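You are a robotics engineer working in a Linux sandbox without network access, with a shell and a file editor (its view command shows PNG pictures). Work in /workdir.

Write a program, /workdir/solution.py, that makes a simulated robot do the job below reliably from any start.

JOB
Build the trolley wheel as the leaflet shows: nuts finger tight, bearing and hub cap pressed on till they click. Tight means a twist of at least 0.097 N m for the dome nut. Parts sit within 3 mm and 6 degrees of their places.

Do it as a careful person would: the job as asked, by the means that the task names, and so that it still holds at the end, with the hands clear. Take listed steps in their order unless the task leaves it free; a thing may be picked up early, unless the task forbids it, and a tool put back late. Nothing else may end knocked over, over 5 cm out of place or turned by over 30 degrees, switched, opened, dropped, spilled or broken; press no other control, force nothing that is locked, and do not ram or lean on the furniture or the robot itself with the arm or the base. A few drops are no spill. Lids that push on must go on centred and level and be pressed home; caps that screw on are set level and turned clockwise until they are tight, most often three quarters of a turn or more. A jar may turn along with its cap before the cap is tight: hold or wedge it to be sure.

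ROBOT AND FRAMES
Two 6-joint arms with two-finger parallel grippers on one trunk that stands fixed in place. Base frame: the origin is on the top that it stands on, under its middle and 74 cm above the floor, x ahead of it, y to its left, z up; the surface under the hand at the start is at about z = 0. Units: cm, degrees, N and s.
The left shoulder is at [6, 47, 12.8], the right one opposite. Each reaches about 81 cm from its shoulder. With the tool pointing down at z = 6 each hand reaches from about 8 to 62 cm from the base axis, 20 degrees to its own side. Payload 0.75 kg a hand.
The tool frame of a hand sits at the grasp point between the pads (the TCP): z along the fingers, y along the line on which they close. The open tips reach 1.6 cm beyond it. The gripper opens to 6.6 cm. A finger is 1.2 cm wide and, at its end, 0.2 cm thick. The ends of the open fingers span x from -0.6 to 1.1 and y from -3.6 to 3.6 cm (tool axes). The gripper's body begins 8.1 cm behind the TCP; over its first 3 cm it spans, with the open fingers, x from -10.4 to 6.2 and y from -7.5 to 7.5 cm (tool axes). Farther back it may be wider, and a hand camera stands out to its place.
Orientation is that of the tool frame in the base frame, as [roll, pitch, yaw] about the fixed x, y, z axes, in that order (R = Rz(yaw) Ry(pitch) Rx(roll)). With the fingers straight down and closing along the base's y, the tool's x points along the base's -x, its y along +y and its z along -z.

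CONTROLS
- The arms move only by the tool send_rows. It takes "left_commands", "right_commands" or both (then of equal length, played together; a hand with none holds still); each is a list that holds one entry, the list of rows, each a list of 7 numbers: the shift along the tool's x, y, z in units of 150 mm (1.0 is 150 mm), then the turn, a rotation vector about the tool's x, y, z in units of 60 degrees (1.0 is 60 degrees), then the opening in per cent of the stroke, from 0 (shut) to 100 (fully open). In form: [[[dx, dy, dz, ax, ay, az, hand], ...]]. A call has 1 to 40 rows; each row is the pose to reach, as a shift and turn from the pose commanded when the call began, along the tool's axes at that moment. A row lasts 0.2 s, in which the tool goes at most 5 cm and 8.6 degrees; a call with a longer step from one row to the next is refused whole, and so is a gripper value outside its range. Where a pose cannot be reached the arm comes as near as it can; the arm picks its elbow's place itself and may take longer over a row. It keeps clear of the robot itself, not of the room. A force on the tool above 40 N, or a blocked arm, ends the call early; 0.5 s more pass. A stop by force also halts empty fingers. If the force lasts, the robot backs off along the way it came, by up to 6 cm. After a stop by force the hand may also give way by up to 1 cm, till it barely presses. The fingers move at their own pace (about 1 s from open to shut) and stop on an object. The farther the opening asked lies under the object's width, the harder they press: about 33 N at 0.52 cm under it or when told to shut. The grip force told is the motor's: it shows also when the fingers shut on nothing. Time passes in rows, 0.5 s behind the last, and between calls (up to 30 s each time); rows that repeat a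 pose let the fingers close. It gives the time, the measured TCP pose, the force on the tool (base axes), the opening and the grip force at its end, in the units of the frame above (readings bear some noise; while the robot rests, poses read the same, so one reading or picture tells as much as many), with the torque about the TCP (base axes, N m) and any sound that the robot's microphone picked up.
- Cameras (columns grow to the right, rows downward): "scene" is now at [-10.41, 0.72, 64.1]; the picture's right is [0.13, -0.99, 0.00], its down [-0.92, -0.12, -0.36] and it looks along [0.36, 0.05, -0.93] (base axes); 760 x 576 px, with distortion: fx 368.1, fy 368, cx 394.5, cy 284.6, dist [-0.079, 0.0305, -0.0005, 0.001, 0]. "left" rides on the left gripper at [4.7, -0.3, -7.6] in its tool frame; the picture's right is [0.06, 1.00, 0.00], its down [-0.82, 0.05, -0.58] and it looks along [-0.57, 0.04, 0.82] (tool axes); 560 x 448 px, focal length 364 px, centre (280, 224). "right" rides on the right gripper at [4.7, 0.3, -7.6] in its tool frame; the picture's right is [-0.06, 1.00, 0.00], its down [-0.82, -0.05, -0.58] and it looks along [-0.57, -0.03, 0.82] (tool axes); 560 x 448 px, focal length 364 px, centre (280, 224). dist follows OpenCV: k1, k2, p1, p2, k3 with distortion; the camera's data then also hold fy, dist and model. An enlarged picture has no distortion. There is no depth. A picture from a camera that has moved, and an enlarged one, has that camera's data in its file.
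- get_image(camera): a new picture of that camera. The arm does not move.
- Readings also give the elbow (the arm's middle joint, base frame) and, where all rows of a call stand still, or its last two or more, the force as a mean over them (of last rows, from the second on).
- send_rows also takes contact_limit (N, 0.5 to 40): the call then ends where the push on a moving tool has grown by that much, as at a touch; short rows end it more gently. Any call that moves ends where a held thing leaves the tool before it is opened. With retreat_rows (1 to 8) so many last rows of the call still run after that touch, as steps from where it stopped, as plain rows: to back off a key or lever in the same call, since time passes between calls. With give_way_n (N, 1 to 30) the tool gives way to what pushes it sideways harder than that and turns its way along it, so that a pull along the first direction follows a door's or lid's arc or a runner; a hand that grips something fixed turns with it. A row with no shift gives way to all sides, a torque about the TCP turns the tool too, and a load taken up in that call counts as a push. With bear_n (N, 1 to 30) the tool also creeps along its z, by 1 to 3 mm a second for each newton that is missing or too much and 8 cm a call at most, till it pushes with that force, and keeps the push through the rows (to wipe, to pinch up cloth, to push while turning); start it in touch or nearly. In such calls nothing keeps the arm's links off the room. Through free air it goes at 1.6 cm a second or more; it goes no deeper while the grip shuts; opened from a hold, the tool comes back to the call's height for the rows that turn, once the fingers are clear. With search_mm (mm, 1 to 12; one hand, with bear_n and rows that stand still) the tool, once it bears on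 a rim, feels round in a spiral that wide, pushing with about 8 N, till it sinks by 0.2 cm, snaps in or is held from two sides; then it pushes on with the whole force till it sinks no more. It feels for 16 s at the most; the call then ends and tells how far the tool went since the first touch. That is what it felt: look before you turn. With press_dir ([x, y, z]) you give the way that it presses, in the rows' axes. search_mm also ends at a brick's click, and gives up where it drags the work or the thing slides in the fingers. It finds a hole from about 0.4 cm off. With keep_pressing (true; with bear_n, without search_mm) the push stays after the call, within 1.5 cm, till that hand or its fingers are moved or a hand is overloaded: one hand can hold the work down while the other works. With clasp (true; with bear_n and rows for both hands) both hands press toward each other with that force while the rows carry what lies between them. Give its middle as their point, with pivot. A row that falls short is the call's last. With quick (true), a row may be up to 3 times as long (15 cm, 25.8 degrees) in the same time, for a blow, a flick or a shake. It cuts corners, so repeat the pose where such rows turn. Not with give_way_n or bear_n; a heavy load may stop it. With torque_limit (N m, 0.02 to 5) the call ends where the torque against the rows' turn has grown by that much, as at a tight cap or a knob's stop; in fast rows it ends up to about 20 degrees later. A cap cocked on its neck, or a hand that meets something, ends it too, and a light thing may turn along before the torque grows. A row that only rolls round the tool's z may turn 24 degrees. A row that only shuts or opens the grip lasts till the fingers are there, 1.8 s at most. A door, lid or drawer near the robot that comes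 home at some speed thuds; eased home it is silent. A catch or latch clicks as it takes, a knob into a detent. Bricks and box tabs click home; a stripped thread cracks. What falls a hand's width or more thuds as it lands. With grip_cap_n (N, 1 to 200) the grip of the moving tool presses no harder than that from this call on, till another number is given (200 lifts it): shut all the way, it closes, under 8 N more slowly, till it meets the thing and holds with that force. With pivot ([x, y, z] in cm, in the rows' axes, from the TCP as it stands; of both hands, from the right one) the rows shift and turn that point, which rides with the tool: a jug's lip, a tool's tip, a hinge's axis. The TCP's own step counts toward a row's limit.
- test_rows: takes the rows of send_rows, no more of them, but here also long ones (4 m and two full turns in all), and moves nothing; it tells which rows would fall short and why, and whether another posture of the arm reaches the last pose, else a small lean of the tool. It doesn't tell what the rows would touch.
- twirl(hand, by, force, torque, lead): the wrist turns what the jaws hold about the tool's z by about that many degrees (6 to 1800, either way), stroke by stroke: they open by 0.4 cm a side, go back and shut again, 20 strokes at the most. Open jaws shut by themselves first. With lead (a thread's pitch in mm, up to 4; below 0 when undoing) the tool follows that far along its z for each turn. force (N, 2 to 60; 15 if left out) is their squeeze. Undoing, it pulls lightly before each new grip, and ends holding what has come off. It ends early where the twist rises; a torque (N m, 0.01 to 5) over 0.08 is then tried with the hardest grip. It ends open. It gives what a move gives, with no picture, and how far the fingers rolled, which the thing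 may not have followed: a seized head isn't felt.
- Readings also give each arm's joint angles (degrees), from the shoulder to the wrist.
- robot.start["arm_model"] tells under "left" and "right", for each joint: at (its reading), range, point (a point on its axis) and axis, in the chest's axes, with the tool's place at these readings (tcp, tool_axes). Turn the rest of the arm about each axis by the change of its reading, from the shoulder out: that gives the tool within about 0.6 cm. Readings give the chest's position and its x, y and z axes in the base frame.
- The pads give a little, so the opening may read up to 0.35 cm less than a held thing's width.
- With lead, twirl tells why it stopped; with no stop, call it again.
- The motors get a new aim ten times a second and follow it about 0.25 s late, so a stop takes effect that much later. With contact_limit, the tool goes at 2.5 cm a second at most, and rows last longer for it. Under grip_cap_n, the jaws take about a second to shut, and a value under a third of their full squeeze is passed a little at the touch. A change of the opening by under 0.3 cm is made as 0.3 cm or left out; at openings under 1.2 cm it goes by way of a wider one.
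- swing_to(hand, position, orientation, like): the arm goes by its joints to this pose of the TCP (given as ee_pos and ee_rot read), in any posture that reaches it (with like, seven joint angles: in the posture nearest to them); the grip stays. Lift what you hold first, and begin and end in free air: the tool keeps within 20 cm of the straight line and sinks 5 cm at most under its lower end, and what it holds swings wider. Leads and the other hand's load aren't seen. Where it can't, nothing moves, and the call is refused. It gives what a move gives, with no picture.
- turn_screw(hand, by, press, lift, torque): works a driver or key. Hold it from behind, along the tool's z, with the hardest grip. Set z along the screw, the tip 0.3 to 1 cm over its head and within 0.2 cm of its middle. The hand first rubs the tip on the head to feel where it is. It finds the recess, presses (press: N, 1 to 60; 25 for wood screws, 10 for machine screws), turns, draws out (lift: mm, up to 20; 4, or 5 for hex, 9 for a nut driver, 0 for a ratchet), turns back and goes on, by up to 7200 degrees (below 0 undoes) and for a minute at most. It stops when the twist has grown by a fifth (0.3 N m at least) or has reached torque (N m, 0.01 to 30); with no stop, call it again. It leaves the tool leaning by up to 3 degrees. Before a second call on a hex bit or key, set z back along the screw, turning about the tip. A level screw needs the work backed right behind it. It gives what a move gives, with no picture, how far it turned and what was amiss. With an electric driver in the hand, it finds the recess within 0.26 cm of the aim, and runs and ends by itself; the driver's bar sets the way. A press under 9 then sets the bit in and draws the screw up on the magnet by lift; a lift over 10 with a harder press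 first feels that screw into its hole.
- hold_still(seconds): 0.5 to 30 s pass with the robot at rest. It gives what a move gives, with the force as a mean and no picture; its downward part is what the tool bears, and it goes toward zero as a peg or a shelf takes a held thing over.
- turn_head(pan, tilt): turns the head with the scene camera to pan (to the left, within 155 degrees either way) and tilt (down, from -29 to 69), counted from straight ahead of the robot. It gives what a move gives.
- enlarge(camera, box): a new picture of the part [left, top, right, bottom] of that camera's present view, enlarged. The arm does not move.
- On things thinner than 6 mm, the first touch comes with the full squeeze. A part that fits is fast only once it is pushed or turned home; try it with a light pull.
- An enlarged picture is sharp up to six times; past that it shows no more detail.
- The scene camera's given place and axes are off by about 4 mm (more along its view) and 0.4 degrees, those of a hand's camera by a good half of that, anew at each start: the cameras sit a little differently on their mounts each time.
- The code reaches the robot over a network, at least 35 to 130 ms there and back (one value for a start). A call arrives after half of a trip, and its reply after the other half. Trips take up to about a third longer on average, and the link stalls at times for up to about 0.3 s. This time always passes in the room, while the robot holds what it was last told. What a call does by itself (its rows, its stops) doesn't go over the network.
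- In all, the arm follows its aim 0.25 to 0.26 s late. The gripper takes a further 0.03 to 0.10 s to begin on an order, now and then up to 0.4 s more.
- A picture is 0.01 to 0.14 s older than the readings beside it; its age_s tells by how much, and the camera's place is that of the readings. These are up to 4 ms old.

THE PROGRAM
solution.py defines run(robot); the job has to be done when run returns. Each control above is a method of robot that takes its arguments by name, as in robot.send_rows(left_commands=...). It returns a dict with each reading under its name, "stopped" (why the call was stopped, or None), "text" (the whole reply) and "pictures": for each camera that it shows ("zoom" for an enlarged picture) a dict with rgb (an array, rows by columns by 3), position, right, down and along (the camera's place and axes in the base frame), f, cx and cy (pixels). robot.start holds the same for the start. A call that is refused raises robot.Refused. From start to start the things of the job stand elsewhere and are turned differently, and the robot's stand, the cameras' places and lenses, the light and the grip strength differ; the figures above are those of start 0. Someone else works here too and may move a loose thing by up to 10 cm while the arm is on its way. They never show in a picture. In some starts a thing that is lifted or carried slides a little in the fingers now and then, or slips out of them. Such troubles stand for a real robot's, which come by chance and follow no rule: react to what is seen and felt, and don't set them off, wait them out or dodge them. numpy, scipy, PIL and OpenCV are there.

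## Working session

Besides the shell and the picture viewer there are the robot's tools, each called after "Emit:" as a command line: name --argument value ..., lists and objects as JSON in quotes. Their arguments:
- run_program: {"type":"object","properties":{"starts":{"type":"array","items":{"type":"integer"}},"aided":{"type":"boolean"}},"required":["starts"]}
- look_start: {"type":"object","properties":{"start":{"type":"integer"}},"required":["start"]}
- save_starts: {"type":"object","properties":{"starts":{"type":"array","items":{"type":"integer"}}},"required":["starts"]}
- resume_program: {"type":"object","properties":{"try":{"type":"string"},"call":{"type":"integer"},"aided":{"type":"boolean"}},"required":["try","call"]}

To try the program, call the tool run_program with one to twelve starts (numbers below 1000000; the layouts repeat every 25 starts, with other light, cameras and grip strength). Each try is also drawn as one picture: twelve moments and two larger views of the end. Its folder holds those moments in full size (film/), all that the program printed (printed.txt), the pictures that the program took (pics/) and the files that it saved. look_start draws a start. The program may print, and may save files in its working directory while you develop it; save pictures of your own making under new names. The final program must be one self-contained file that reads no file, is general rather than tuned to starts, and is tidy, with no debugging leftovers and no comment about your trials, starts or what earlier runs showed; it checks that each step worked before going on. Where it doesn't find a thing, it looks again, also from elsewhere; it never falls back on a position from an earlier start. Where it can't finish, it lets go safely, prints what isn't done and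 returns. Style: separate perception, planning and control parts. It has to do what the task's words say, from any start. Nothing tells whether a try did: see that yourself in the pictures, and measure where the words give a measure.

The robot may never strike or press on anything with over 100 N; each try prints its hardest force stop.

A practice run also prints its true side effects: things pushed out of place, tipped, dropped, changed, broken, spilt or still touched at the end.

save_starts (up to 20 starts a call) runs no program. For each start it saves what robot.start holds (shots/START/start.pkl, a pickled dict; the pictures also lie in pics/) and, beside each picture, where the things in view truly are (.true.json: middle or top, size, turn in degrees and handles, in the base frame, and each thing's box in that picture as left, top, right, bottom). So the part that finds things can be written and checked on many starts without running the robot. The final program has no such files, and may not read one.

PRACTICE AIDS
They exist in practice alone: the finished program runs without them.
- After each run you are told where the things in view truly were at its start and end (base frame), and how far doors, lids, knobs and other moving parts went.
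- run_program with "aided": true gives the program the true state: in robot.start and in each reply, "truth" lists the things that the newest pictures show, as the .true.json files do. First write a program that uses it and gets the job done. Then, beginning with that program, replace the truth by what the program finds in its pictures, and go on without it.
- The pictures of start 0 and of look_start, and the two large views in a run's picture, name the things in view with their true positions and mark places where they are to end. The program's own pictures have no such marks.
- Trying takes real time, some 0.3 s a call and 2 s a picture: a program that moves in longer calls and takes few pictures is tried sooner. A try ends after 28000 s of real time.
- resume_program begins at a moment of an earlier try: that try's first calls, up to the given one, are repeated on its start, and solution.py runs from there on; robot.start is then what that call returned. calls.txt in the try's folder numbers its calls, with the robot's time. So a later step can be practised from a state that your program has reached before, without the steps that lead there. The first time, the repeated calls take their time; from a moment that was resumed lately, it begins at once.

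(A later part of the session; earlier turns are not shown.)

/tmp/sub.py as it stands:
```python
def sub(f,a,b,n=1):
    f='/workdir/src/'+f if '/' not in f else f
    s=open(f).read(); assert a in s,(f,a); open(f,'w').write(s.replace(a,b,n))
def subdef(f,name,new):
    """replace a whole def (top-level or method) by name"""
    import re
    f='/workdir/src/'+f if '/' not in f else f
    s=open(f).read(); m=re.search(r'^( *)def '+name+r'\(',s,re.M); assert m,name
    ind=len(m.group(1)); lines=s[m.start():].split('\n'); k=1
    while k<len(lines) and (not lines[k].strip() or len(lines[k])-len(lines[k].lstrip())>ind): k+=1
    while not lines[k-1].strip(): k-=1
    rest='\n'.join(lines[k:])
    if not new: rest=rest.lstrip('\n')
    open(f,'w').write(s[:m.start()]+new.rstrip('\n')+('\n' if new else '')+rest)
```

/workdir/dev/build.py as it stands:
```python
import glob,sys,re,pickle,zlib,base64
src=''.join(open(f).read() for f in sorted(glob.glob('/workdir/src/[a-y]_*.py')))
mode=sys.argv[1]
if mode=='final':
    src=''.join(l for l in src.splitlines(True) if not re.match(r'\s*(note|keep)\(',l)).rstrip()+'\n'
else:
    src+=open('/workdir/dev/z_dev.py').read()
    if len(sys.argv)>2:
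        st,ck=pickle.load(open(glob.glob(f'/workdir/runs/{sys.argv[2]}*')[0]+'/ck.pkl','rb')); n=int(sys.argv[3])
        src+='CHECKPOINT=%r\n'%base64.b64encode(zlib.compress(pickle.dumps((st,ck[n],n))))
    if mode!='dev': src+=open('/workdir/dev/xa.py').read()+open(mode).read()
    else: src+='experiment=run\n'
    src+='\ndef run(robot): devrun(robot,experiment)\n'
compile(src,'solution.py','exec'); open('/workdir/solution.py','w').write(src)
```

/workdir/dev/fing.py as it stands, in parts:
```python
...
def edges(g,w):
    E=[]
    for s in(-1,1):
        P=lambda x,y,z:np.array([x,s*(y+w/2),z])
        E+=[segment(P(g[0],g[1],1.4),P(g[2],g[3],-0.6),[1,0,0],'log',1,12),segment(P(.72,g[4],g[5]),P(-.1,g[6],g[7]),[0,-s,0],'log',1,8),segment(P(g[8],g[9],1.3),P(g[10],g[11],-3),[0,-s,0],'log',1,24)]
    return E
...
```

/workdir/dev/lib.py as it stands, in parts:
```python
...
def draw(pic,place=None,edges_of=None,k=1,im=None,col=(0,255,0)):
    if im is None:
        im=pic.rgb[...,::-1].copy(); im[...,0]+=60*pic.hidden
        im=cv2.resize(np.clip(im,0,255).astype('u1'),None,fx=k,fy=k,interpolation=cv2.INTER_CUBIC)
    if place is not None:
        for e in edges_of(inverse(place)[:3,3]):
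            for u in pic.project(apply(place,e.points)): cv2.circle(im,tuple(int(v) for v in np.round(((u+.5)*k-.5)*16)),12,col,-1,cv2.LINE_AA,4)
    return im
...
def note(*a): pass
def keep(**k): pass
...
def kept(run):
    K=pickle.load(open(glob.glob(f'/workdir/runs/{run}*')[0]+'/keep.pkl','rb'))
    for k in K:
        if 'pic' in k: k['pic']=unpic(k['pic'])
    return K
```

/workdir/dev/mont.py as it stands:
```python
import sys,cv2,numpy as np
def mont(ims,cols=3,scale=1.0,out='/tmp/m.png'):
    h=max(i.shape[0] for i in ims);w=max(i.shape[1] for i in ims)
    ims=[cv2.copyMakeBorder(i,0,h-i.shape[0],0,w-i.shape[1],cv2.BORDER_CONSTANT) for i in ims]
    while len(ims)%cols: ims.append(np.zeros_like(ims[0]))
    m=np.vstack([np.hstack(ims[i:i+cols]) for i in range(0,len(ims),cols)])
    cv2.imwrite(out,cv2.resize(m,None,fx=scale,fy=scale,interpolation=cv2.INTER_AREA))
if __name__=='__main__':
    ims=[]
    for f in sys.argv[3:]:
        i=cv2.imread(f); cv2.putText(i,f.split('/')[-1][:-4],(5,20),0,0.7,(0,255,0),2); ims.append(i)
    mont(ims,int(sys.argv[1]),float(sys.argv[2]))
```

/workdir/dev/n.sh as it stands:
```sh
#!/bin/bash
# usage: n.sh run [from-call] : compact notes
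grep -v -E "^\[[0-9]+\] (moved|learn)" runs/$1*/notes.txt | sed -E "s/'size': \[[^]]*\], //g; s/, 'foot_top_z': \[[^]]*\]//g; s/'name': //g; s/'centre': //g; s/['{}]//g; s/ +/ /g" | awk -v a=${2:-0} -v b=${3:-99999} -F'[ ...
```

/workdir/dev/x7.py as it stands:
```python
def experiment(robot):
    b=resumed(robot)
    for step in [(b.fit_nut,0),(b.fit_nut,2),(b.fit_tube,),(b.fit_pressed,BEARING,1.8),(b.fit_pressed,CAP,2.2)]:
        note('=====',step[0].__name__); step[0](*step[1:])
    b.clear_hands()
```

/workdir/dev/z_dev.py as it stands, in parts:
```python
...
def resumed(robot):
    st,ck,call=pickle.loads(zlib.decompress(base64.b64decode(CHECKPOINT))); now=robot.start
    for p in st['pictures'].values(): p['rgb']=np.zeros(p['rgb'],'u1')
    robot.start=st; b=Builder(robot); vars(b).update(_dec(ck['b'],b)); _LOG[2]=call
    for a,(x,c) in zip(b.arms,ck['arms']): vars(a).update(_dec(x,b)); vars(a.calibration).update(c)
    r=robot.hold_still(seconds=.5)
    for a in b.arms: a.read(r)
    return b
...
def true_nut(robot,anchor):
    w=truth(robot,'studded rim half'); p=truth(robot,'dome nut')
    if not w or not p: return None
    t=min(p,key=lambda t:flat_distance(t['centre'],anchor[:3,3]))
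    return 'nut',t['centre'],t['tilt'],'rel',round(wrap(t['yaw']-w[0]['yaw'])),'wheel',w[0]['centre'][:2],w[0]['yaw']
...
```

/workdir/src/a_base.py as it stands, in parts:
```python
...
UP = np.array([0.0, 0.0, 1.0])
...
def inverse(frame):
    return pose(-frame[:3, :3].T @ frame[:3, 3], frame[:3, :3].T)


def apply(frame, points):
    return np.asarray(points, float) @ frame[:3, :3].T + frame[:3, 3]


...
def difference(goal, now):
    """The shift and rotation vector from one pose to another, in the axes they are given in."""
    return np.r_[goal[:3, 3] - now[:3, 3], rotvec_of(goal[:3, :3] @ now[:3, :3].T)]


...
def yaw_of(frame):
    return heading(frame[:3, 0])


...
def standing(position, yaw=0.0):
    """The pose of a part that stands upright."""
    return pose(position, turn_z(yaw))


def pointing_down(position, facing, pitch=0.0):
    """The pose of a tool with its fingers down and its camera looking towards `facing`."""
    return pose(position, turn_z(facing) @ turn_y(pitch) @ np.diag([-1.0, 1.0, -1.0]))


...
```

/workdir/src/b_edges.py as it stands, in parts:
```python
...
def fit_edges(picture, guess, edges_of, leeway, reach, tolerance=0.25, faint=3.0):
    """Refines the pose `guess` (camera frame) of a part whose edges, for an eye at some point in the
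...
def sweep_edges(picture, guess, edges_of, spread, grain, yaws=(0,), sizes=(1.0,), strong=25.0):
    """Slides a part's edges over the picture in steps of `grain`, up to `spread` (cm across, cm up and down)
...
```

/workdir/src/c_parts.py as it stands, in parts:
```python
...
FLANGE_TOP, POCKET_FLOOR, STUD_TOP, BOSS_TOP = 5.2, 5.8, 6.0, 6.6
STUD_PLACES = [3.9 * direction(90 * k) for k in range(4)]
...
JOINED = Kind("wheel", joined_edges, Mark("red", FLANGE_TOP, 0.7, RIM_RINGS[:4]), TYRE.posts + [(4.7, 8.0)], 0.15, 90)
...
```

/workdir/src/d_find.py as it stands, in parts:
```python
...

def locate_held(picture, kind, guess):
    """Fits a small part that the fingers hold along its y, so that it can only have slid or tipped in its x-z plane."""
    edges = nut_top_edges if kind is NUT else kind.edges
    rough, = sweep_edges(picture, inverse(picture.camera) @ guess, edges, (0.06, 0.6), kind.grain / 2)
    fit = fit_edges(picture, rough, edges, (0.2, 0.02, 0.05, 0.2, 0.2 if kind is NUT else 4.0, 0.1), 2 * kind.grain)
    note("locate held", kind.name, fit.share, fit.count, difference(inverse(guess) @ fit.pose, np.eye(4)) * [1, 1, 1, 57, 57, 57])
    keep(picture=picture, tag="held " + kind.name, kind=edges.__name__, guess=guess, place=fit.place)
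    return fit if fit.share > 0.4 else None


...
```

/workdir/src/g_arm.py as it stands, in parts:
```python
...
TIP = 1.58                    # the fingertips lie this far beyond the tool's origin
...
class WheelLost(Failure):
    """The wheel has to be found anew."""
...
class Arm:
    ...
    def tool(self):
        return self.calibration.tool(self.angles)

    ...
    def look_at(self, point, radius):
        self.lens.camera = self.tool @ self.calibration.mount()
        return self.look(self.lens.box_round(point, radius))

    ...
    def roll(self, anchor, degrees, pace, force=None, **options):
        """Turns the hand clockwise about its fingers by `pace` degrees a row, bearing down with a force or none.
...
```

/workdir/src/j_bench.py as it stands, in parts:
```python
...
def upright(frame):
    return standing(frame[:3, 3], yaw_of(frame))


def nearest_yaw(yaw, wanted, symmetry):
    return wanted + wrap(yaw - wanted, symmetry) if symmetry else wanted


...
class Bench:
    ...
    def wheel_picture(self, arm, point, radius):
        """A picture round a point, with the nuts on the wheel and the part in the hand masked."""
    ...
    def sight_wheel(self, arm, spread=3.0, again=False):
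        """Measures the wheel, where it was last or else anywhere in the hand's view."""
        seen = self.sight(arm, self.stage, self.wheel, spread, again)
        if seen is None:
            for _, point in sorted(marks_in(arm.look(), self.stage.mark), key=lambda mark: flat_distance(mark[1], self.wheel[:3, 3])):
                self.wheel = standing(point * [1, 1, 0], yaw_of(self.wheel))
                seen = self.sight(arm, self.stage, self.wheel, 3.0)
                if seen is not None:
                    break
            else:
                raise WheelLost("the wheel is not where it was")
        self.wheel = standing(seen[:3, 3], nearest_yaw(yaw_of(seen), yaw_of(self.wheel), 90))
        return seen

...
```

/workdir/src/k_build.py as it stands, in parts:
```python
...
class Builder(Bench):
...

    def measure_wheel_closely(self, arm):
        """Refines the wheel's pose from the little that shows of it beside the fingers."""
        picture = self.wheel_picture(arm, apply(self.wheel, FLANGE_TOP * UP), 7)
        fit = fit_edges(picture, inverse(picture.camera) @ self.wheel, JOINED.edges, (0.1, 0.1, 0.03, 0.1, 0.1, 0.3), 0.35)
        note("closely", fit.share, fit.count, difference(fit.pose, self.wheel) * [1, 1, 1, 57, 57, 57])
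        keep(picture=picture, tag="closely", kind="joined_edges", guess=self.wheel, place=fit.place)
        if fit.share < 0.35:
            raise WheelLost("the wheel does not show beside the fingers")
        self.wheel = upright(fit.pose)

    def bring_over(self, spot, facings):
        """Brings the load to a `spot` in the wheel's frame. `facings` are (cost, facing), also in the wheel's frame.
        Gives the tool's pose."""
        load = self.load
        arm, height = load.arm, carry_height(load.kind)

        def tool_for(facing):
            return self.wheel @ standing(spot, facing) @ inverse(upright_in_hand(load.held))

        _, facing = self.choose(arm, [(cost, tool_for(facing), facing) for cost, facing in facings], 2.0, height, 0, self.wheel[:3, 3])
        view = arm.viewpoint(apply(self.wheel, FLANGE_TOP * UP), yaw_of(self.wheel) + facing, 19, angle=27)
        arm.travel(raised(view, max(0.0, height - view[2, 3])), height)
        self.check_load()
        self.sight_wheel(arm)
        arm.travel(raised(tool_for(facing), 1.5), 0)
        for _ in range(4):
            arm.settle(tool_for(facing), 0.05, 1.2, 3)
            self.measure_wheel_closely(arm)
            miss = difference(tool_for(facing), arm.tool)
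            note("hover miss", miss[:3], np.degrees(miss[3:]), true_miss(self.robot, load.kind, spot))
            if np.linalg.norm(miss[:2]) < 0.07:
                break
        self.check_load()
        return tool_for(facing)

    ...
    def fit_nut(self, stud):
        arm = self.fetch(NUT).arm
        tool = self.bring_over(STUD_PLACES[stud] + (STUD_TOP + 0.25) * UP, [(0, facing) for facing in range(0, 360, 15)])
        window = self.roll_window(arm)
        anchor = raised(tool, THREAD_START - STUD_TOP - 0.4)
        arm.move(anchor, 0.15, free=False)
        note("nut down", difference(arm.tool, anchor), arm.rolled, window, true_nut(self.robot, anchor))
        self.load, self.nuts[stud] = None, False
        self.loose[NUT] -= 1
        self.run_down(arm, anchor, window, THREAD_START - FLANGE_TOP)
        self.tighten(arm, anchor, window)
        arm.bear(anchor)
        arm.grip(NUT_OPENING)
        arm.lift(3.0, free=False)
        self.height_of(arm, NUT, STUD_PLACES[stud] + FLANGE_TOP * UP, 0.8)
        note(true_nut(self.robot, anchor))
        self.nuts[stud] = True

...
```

View /tmp/m.png

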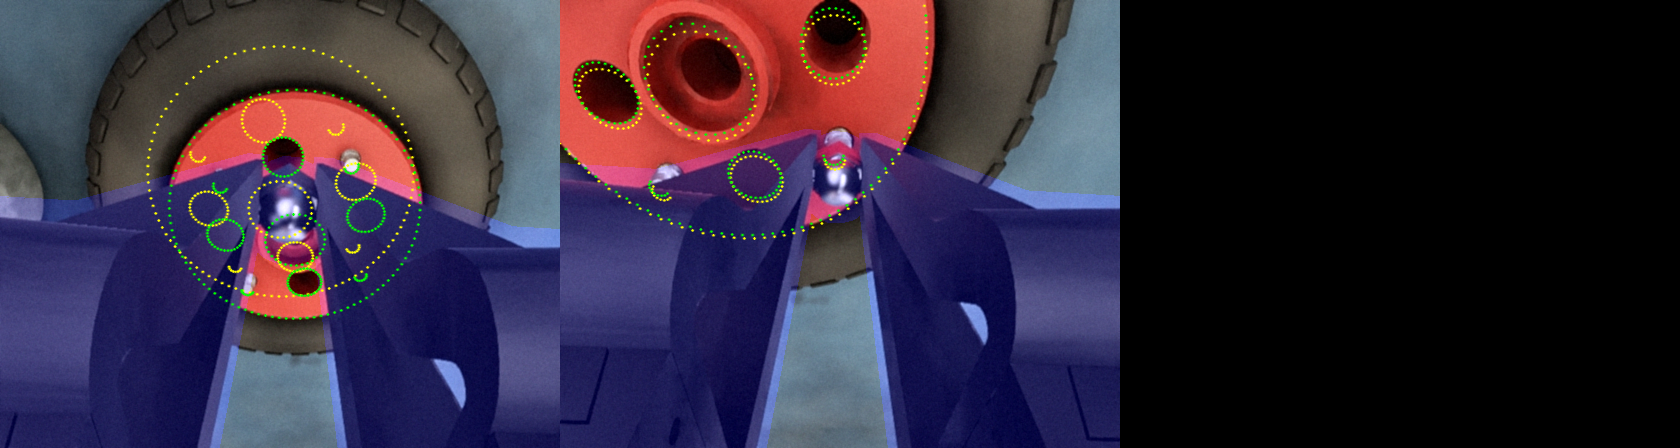

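```bash
cd /workdir; python3 - <<'E'
import sys; sys.path.insert(0,'/tmp')
from sub import *
subdef('j_bench.py','upright','''def upright(frame, height=0.0):
    """A pose stood upright about the point at `height` on its axis."""
    return standing(apply(frame, height * UP) - height * UP, yaw_of(frame))
''')
sub('j_bench.py','''        self.wheel = standing(seen[:3, 3], nearest_yaw(yaw_of(seen), yaw_of(self.wheel), 90))''',
'''        self.wheel = standing(upright(seen, self.stage.mark.height)[:3, 3], nearest_yaw(yaw_of(seen), yaw_of(self.wheel), 90))''')
subdef('k_build.py','measure_wheel_closely','''    def measure_wheel_closely(self, arm):
        """Refines the wheel's pose from what shows of it beside the fingers."""
        picture = self.wheel_picture(arm, apply(self.wheel, FLANGE_TOP * UP), 7)
        fit = refine(picture, JOINED, self.wheel)
        if fit is None:
            raise WheelLost("the wheel does not show beside the fingers")
        self.wheel = upright(fit.pose, STUD_TOP)
''')
sub('d_find.py','def locate_held(','''def refine(picture, kind, guess):
    """Fits a large part that is within a few millimetres of the pose `guess`. Gives None if it is not there."""
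    place = inverse(picture.camera) @ guess
    starts = [place] + sweep_edges(picture, place, kind.edges, (0.6, 0.6), kind.grain / 2)
    fit = max((fit_edges(picture, start, kind.edges, (0.3, 0.3, 0.1, 0.3, 0.3, 0.7), 0.3, tolerance)
               for start in starts for tolerance in (0.25, 0.6)), key=lambda fit: fit.count)
    note("refine", fit.share, fit.count, difference(fit.pose, guess) * [1, 1, 1, 57, 57, 57])
    keep(picture=picture, tag="closely", kind=kind.edges.__name__, guess=guess, place=fit.place)
    return fit if fit.share > 0.35 and fit.count > 20 else None


def locate_held(''')
sub('k_build.py','yaw_of(self.wheel) + facing, 19, angle=27)','yaw_of(self.wheel) + facing, 20, angle=18)')
sub('k_build.py','[(0, facing) for facing in range(0, 360, 15)])','''
                               [(abs(aside) / 90, 90 * stud + aside) for aside in range(-180, 180, 15)])''')
sub('k_build.py','''* UP, 
''','''* UP,
''')
E
cat > /tmp/v.py <<'E'
import sys; sys.path.insert(0,'/workdir/dev')
import lib
from lib import *
lib.note=print
ims=[]
for k in kept('024_start4'):
    if k.get('tag') in('closely',):
        f=refine(k['pic'],JOINED,k['guess']); ims.append(draw(k['pic'],f.place,joined_edges,2))
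for k in kept('022_start4'):
    if k.get('tag')=='wheel' and k.get('spread')==.5: refine(k['pic'],JOINED,k['guess'])
mont(ims,1,1.0)
E
python3 /tmp/v.py;python3 dev/build.py dev/x7.py 022_start4 228
```

```text
refine 0.8476190476190476 89 [ 0.    0.33  0.24 -0.13  0.14  0.82]
refine 0.5405405405405406 40 [ 0.01  0.    0.01  0.03  0.08 -0.11]
refine 0.5205479452054794 38 [ 0.02  0.02  0.02  0.07  0.09 -0.01]
refine 0.5066666666666667 38 [ 0.12 -0.    0.01  0.09  0.15  0.06]
refine 0.5733333333333334 43 [ 0.01 -0.04  0.01  0.06  0.07  0.  ]
refine 0.5789473684210527 44 [ 0.04  0.04 -0.01  0.02  0.04  0.19]
refine 0.6164383561643836 45 [-0.   -0.02  0.01  0.01  0.03  0.02]
refine 0.631578947368421 48 [ 0.02  0.   -0.01  0.01  0.05  0.04]
refine 0.581081081081081 43 [ 0.07 -0.09  0.1   0.    0.14 -0.26]
refine 0.625 45 [ 0.05 -0.01  0.05  0.03  0.07  0.25]
refine 0.625 45 [0.   0.02 0.   0.02 0.03 0.04]
refine 0.5324675324675324 41 [-0.01  0.01 -0.01 -0.    0.02 -0.02]
refine 0.4594594594594595 34 [-0.   -0.02 -0.01 -0.04 -0.02  0.02]
```

View /tmp/m.png

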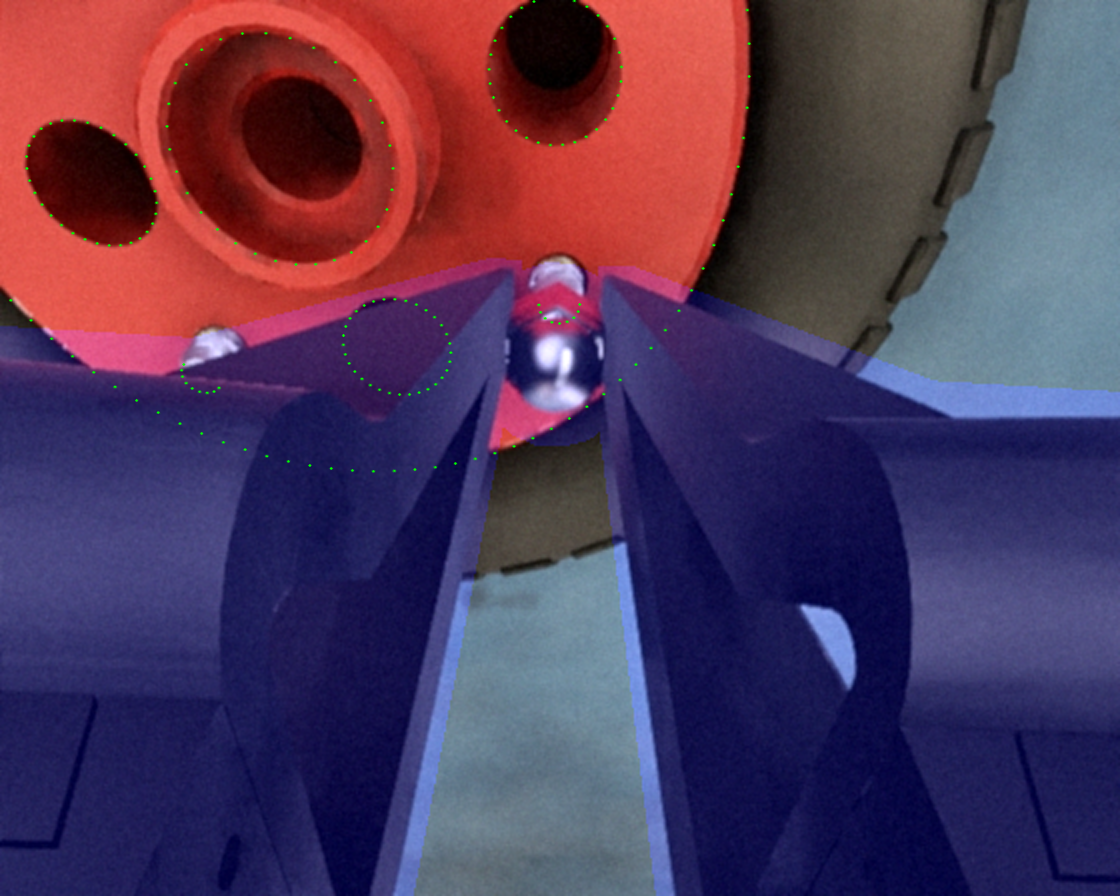

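Emit:
resume_program --try "022_start4" --call 228 --aided true

```text
start 4: the program ran to its end; ended at 449 s after 91 calls; force stops 0; side effects: trolley outer is still touched; trolley nut3 is still touched; picture: runs/025_start4/film.png
truly, at the start (base frame, cm): studded rim half middle [18.1, 5.9, 3.0], turned 162.0 degrees; trolley tyre middle [21.6, -22.6, 2.5], turned 126.0 degrees; outer rim half middle [7.2, 25.2, 2.0], turned 169.0 degrees; spacer tube middle [19.7, 42.3, 3.4], turned 109.0 degrees; dome nut middle [34.2, 18.9, 0.9], turned 113.0 degrees; dome nut middle [28.6, 30.8, 0.9], turned 91.0 degrees; dome nut middle [30.2, 19.1, 0.9], turned 103.0 degrees; dome nut middle [34.7, 25.4, 0.9], turned 109.0 degrees; wheel bearing middle [17.5, 27.1, 0.4], turned 81.0 degrees; hub cap middle [29.3, 36.5, 0.7], turned 95.0 degrees; peg block middle [19.7, 42.3, 1.2], turned 109.0 degrees
truly, at the end (base frame, cm): studded rim half middle [18.9, 5.4, 3.0], turned 173.0 degrees; trolley tyre middle [18.9, 5.4, 2.6], turned 122.0 degrees; outer rim half middle [18.8, 5.4, 4.6], turned 174.0 degrees; spacer tube middle [19.7, 42.3, 3.4], turned 109.0 degrees; dome nut middle [34.2, 18.9, 0.9], turned 113.0 degrees; dome nut middle [28.6, 30.8, 0.9], turned 91.0 degrees; dome nut middle [30.2, 19.1, 0.9], turned 103.0 degrees; dome nut middle [22.8, 4.9, 6.0], turned -92.0 degrees; wheel bearing middle [17.5, 27.1, 0.4], turned 81.0 degrees; hub cap middle [29.3, 36.5, 0.7], turned 95.0 degrees; peg block middle [19.7, 42.3, 1.2], turned 109.0 degrees; leaflet middle [-18.1, 4.7, 13.3], turned 88.0 degrees
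lf.side, reply["stopped"] or "it fell short"))
<run_path>.Failure: the left hand could not turn: stopped in row 6 (left hand): the held thing left the tool; the commanded pose is now the measured one
```

```bash
cd /workdir; W=200 dev/n.sh 025_start4 | grep -v "chose" | head -120
```

```text
[229] ===== fit_nut
[234] locate dome nut 0.67 47 [34.79 24.88 0.14] 49.65 0.04
[237] locate dome nut 0.73 46 [34.81 24.92 0.27] 48.5 0.07
[243] grabbed dome nut [-0.01 0. 1.73] 1.22
[247] locate held dome nut 0.44 12 [ 0.02 -0.01 0.01 0.02 0. 0. ]
[248] locate wheel 0.91 137 [18.06 5.65 0.08] -17.74 0.76
[256] refine 0.89 109 [ 0.06 -0.05 -0.02 0. 0.08 -0.02]
[256] hover miss [ 0.04 -0.15 0.15] [ 0.02 0.07 -0.07] (true, array([-0.03, 0.14, 7.1 ]), 1)
[263] refine 0.89 111 [-0. 0.01 0. -0.04 0.1 0.01]
[263] hover miss [-0. -0.13 -0.1 ] [ 0.19 -0.08 0.1 ] (true, array([0.07, 0.14, 7.4 ]), 1)
[270] refine 0.89 107 [-0.02 -0.02 0.01 -0.04 0.11 0.05]
[270] hover miss [ 0. -0.01 0.07] [-0.14 -0.11 0.06] (true, array([ 0.07, -0.06, 7.2 ]), 0)
[271] locate held dome nut 0.41 11 [ 0.01 -0.01 0.01 0.01 -0. 0. ]
[274] nut down [ 0.01 -0. 0.01 0. 0. -0. ] -8.07 [-152.0, 152.0] (nut, [21.8, 4.9, 6.7], 0, rel, -45, wheel, [18.1, 6.1], 163.0)
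[275] stroke 159 0.59 0.58 1.22 False (nut, [21.8, 4.9, 6.7], 0, rel, 156, wheel, [18.1, 6.1], 163.0)
[278] regrip -0.3 [ 0.09 -0.09]
[280] regrip 0.0 [ 0.04 -0.03]
[282] stroke 300 0.49 0.73 1.22 False (nut, [21.8, 4.9, 6.6], 0, rel, -144, wheel, [18.1, 6.1], 163.0)
[285] regrip -0.03 [ 0.08 -0.1 ]
[287] stroke 300 0.39 0.62 1.22 False (nut, [21.9, 4.9, 6.5], 0, rel, -85, wheel, [18.1, 6.1], 163.0)
[290] regrip -0.05 [ 0.08 -0.02]
[292] stroke 300 0.28 0.47 1.22 False (nut, [21.9, 4.9, 6.4], 0, rel, -24, wheel, [18.1, 6.1], 163.0)
[295] regrip -0.09 [ 0.05 -0. ]
[297] stroke 300 0.18 0.34 1.22 False (nut, [21.9, 5.0, 6.3], 0, rel, 36, wheel, [18.1, 6.1], 163.0)
[300] regrip -0.12 [0.05 0.04]
[302] stroke 300 0.07 0.18 1.22 False (nut, [21.8, 5.0, 6.2], 0, rel, 95, wheel, [18.1, 6.1], 163.0)
[305] regrip -0.15 [0.05 0.05]
[307] stroke 97 0.04 0.17 1.22 False (nut, [21.9, 5.0, 6.1], 0, rel, -1, wheel, [18.1, 6.1], 163.0)
[308] stroke 120 -0.0 0.12 1.22 False (nut, [21.8, 5.0, 6.1], 0, rel, -121, wheel, [18.1, 6.1], 163.0)
[309] stroke 84 -0.03 0.09 1.22 False (nut, [21.8, 5.0, 6.1], 0, rel, 155, wheel, [18.1, 6.1], 163.0)
[312] regrip -0.2 [0.03 0.01]
[314] regrip -0.1 [0.02 0.02]
[316] TEXT send_rows torque_limit: 0.06 [stopped in row 28 (left hand): the torque grew by the amount asked; the commanded pose is now the measured one]
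[316] stroke 104 -0.07 -0.07 1.22 True (nut, [21.9, 4.9, 6.0], 0, rel, 89, wheel, [18.2, 6.1], 162.0)
[317] slack 0.65 (nut, [22.6, 5.1, 6.1], 0, rel, 90, wheel, [18.7, 5.6], 173.0)
[319] TEXT send_rows torque_limit: 0.145 [stopped in row 6 (left hand): the held thing left the tool; the commanded pose is now the measured one]
[319] Traceback (most recent call last):
 File "solution.py", line 1847, in devrun
 try: f(spy)
 ~^^^^^
 File "solution.py", line 1856, in experiment
 note(=====,step[0].__name__); step[0](*step[1:])
 ~~~~~~~^^^^^^^^^^^
 File "solution.py", line 1715, in fit_nut
 self.tighten(arm, anchor, window)
 ~~~~~~~~~~~~^^^^^^^^^^^^^^^^^^^^^
 File "solution.py", line 1699, in tighten
 turned, stopped = arm.roll(anchor, 50, 1.5, NUT_PRESS, torque_limit=TIGHT_TORQUE)
 ~~~~~~~~^^^^^^^^^^^^^^^^^^^^^^^^^^^^^^^^^^^^^^^^^^^^^^^^^^^^^^^
 File "solution.py", line 1128, in roll
 raise Failure("the %s hand could not turn: %s" % (self.side, reply["stopped"] or "it fell short"))
<run_path>.Failure: the left hand could not turn: stopped in row 6 (left hand): the held thing left the tool; the commanded pose is now the measured one

[319] real 282.08 cpu 2.88
```

```bash
cd /workdir; ls runs/025_start4/pics | tail -24; ls runs/025_start4/pics | wc -l; tail -12 runs/025_start4/calls.txt; grep "^\[31[0-9]\]" runs/025_start4/notes.txt | cut -c1-220
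```

```text
260_zoom.json
260_zoom.png
266_zoom.json
266_zoom.png
269_zoom.json
269_zoom.png
280_zoom.json
280_zoom.png
281_zoom.json
281_zoom.png
290_left.json
290_left.png
298_left.json
298_left.png
305_left.json
305_left.png
306_zoom.json
306_zoom.png
18
308 414.5 s send_rows
309 421.7 s send_rows
310 422.9 s send_rows
311 424.5 s send_rows
312 428.5 s send_rows
313 429.6 s send_rows
314 431.0 s send_rows
315 432.4 s send_rows
316 442.8 s send_rows
317 444.9 s send_rows
318 446.3 s send_rows
319 448.5 s send_rows
[312] regrip -0.2 [0.03 0.01]
[313] moved left [21.92  4.74  7.88] [ 0.09 -0.08  0.03] [-0.03 -2.37 -0.75 -0.02  0.24  0.22] [-0.27 -0.94 -0.54  0.11  1.55 -0.31]
[314] moved left [21.71  4.62  6.95] [ 0.02  0.02 -0.1 ] [ 0.17 -0.18 -0.29 -0.08  0.22  0.22] [ 0.38  0.71  0.56 -0.14 -1.2   0.49]
[314] regrip -0.1 [0.02 0.02]
[316] TEXT send_rows {'torque_limit': 0.06} ['stopped in row 28 (left hand): the torque grew by the amount asked; the commanded pose is now the measured one']
[316] stroke 104 -0.07 -0.07 1.22 True ('nut', [21.9, 4.9, 6.0], 0, 'rel', 89, 'wheel', [18.2, 6.1], 162.0)
[317] slack 0.65 ('nut', [22.6, 5.1, 6.1], 0, 'rel', 90, 'wheel', [18.7, 5.6], 173.0)
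[319] TEXT send_rows {'torque_limit': 0.145} ['stopped in row 6 (left hand): the held thing left the tool; the commanded pose is now the measured one']
[319] Traceback (most recent call last):
[319] real 282.08 cpu 2.88
```

```bash
cd /workdir; cat > dev/x8.py <<'E'
def experiment(robot):
    b=resumed(robot); arm=b.arms[0]
    anchor=pointing_down(apply(b.wheel,STUD_PLACES[0])+7*UP,0); r0=arm.rolled
    def log(tag,pic=False):
        r=arm.reply; note(tag,round(arm.rolled-r0,1),'lag',np.degrees(arm.aim-arm.angles)[5],'tips',arm.tool[2,3]-TIP-b.wheel[2,3]-FLANGE_TOP,'xy',(inverse(arm.tool)@anchor)[:2,3],'w',arm.width,r['left_grip_force'],'T',r['left_wrist_torque'][2],'F',r['left_force'],true_nut(robot,anchor)[3:])
        if pic: keep(picture=arm.look_at(apply(b.wheel,STUD_PLACES[0]+6*UP),1.5),tag=tag)
    log('s',1)
    arm.roll(anchor,40,5,9.); log('r',1)
    for k in range(14):
        arm.roll(anchor,5,2.5,9.); log('r',k%2)
        if arm.width<1: break
E
python3 dev/build.py dev/x8.py 025_start4 315
```

```text
(no output)
```

Emit:
resume_program --try "025_start4" --call 315 --aided true

```text
start 4: the program ran to its end; ended at 456 s after 25 calls; force stops 0; side effects: trolley outer is still touched; trolley nut3 is still touched; picture: runs/026_start4/film.png
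truly, at the start (base frame, cm): studded rim half middle [18.1, 5.9, 3.0], turned 162.0 degrees; trolley tyre middle [21.6, -22.6, 2.5], turned 126.0 degrees; outer rim half middle [7.2, 25.2, 2.0], turned 169.0 degrees; spacer tube middle [19.7, 42.3, 3.4], turned 109.0 degrees; dome nut middle [34.2, 18.9, 0.9], turned 113.0 degrees; dome nut middle [28.6, 30.8, 0.9], turned 91.0 degrees; dome nut middle [30.2, 19.1, 0.9], turned 103.0 degrees; dome nut middle [34.7, 25.4, 0.9], turned 109.0 degrees; wheel bearing middle [17.5, 27.1, 0.4], turned 81.0 degrees; hub cap middle [29.3, 36.5, 0.7], turned 95.0 degrees; peg block middle [19.7, 42.3, 1.2], turned 109.0 degrees
truly, at the end (base frame, cm): studded rim half middle [18.3, 6.2, 3.0], turned 160.0 degrees; trolley tyre middle [18.3, 6.1, 2.6], turned 109.0 degrees; outer rim half middle [18.3, 6.1, 4.6], turned 160.0 degrees; spacer tube middle [19.7, 42.3, 3.4], turned 109.0 degrees; dome nut middle [34.2, 18.9, 0.9], turned 113.0 degrees; dome nut middle [28.6, 30.8, 0.9], turned 91.0 degrees; dome nut middle [30.2, 19.1, 0.9], turned 103.0 degrees; dome nut middle [22.0, 4.8, 6.0], turned -109.0 degrees; wheel bearing middle [17.5, 27.1, 0.4], turned 81.0 degrees; hub cap middle [29.3, 36.5, 0.7], turned 95.0 degrees; peg block middle [19.7, 42.3, 1.2], turned 109.0 degrees; leaflet middle [-18.1, 4.7, 13.3], turned 88.0 degrees
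```

```bash
cd /workdir; W=200 dev/n.sh 026_start4 | head -40; cat > /tmp/v.py <<'E'
import sys; sys.path.insert(0,'/workdir/dev')
from lib import *
ims=[k['pic'].rgb[...,::-1].astype('u1').copy() for k in kept(sys.argv[1]) if 'pic' in k]
mont(ims[:12],4,.7)
E
cp /tmp/v.py dev/allpics.py; python3 /tmp/v.py 026
```

```text
[316] s 0.0 lag 0.05 tips 0.16 xy [ 0.01 -0.01] w 1.22 32.9 T -0.01 F [2.2, -4.5, 7.4] (rel, 155, wheel, [18.1, 6.2], 163.0)
[318] r 39.4 lag -0.58 tips 0.14 xy [-0.01 -0.04] w 1.22 32.6 T 0.08 F [-3.6, 7.8, 11.4] (rel, 116, wheel, [18.1, 6.2], 163.0)
[320] r 44.6 lag -0.3 tips 0.14 xy [-0.01 -0.04] w 1.22 33.2 T 0.0 F [-1.5, 2.4, 12.4] (rel, 111, wheel, [18.1, 6.2], 163.0)
[321] r 49.7 lag -0.28 tips 0.14 xy [-0.01 -0.04] w 1.22 32.7 T 0.02 F [0.2, -3.6, 14.2] (rel, 106, wheel, [18.1, 6.2], 163.0)
[323] r 54.5 lag -0.49 tips 0.13 xy [-0.01 -0.04] w 1.22 32.8 T 0.06 F [0.2, -2.7, 13.7] (rel, 101, wheel, [18.1, 6.2], 163.0)
[324] r 59.2 lag -0.7 tips 0.11 xy [-0.02 -0.04] w 1.22 32.5 T 0.19 F [0.3, -3.5, 15.0] (rel, 98, wheel, [18.1, 6.2], 163.0)
[326] r 63.7 lag -1.28 tips 0.08 xy [ 0. -0.04] w 1.22 33.2 T 0.23 F [-2.6, 5.4, 10.3] (rel, 95, wheel, [18.1, 6.2], 163.0)
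[327] r 68.8 lag -1.17 tips 0.06 xy [-0.01 -0.03] w 1.22 32.7 T 0.25 F [-3.2, 8.6, 11.7] (rel, 92, wheel, [18.1, 6.2], 163.0)
[329] r 74.1 lag -0.88 tips 0.03 xy [-0.04 -0.03] w 1.25 32.9 T 0.31 F [0.0, -1.1, 13.0] (rel, 90, wheel, [18.1, 6.2], 163.0)
[330] r 78.6 lag -1.39 tips -0.0 xy [-0.07 -0.03] w 1.29 33.7 T 0.38 F [2.2, -6.5, 15.4] (rel, 90, wheel, [18.1, 6.2], 162.0)
[332] r 83.6 lag -1.34 tips -0.04 xy [-0.12 -0.03] w 1.33 32.9 T 0.24 F [1.5, -3.2, 13.2] (rel, 89, wheel, [18.1, 6.2], 162.0)
[333] r 88.7 lag -1.29 tips -0.03 xy [-0.15 -0.02] w 1.37 32.4 T 0.25 F [-1.6, 1.0, 17.0] (rel, 89, wheel, [18.1, 6.2], 162.0)
[335] r 93.5 lag -1.43 tips -0.03 xy [-0.18 -0. ] w 1.37 32.7 T 0.36 F [-0.5, 1.6, 14.8] (rel, 88, wheel, [18.2, 6.2], 161.0)
[336] r 99.0 lag -0.98 tips -0.03 xy [-0.19 0.02] w 1.33 33.1 T 0.2 F [-1.2, -0.3, 13.7] (rel, 88, wheel, [18.2, 6.2], 160.0)
[338] r 104.4 lag -0.51 tips -0.03 xy [-0.23 0.03] w 1.25 33.0 T 0.01 F [-2.3, 2.6, 15.4] (rel, 88, wheel, [18.3, 6.2], 160.0)
[339] r 109.4 lag -0.57 tips -0.05 xy [-0.29 0.01] w 1.18 33.0 T 0.06 F [-5.2, 8.4, 14.0] (rel, 91, wheel, [18.3, 6.2], 160.0)
[340] real 75.47 cpu 0.66
```

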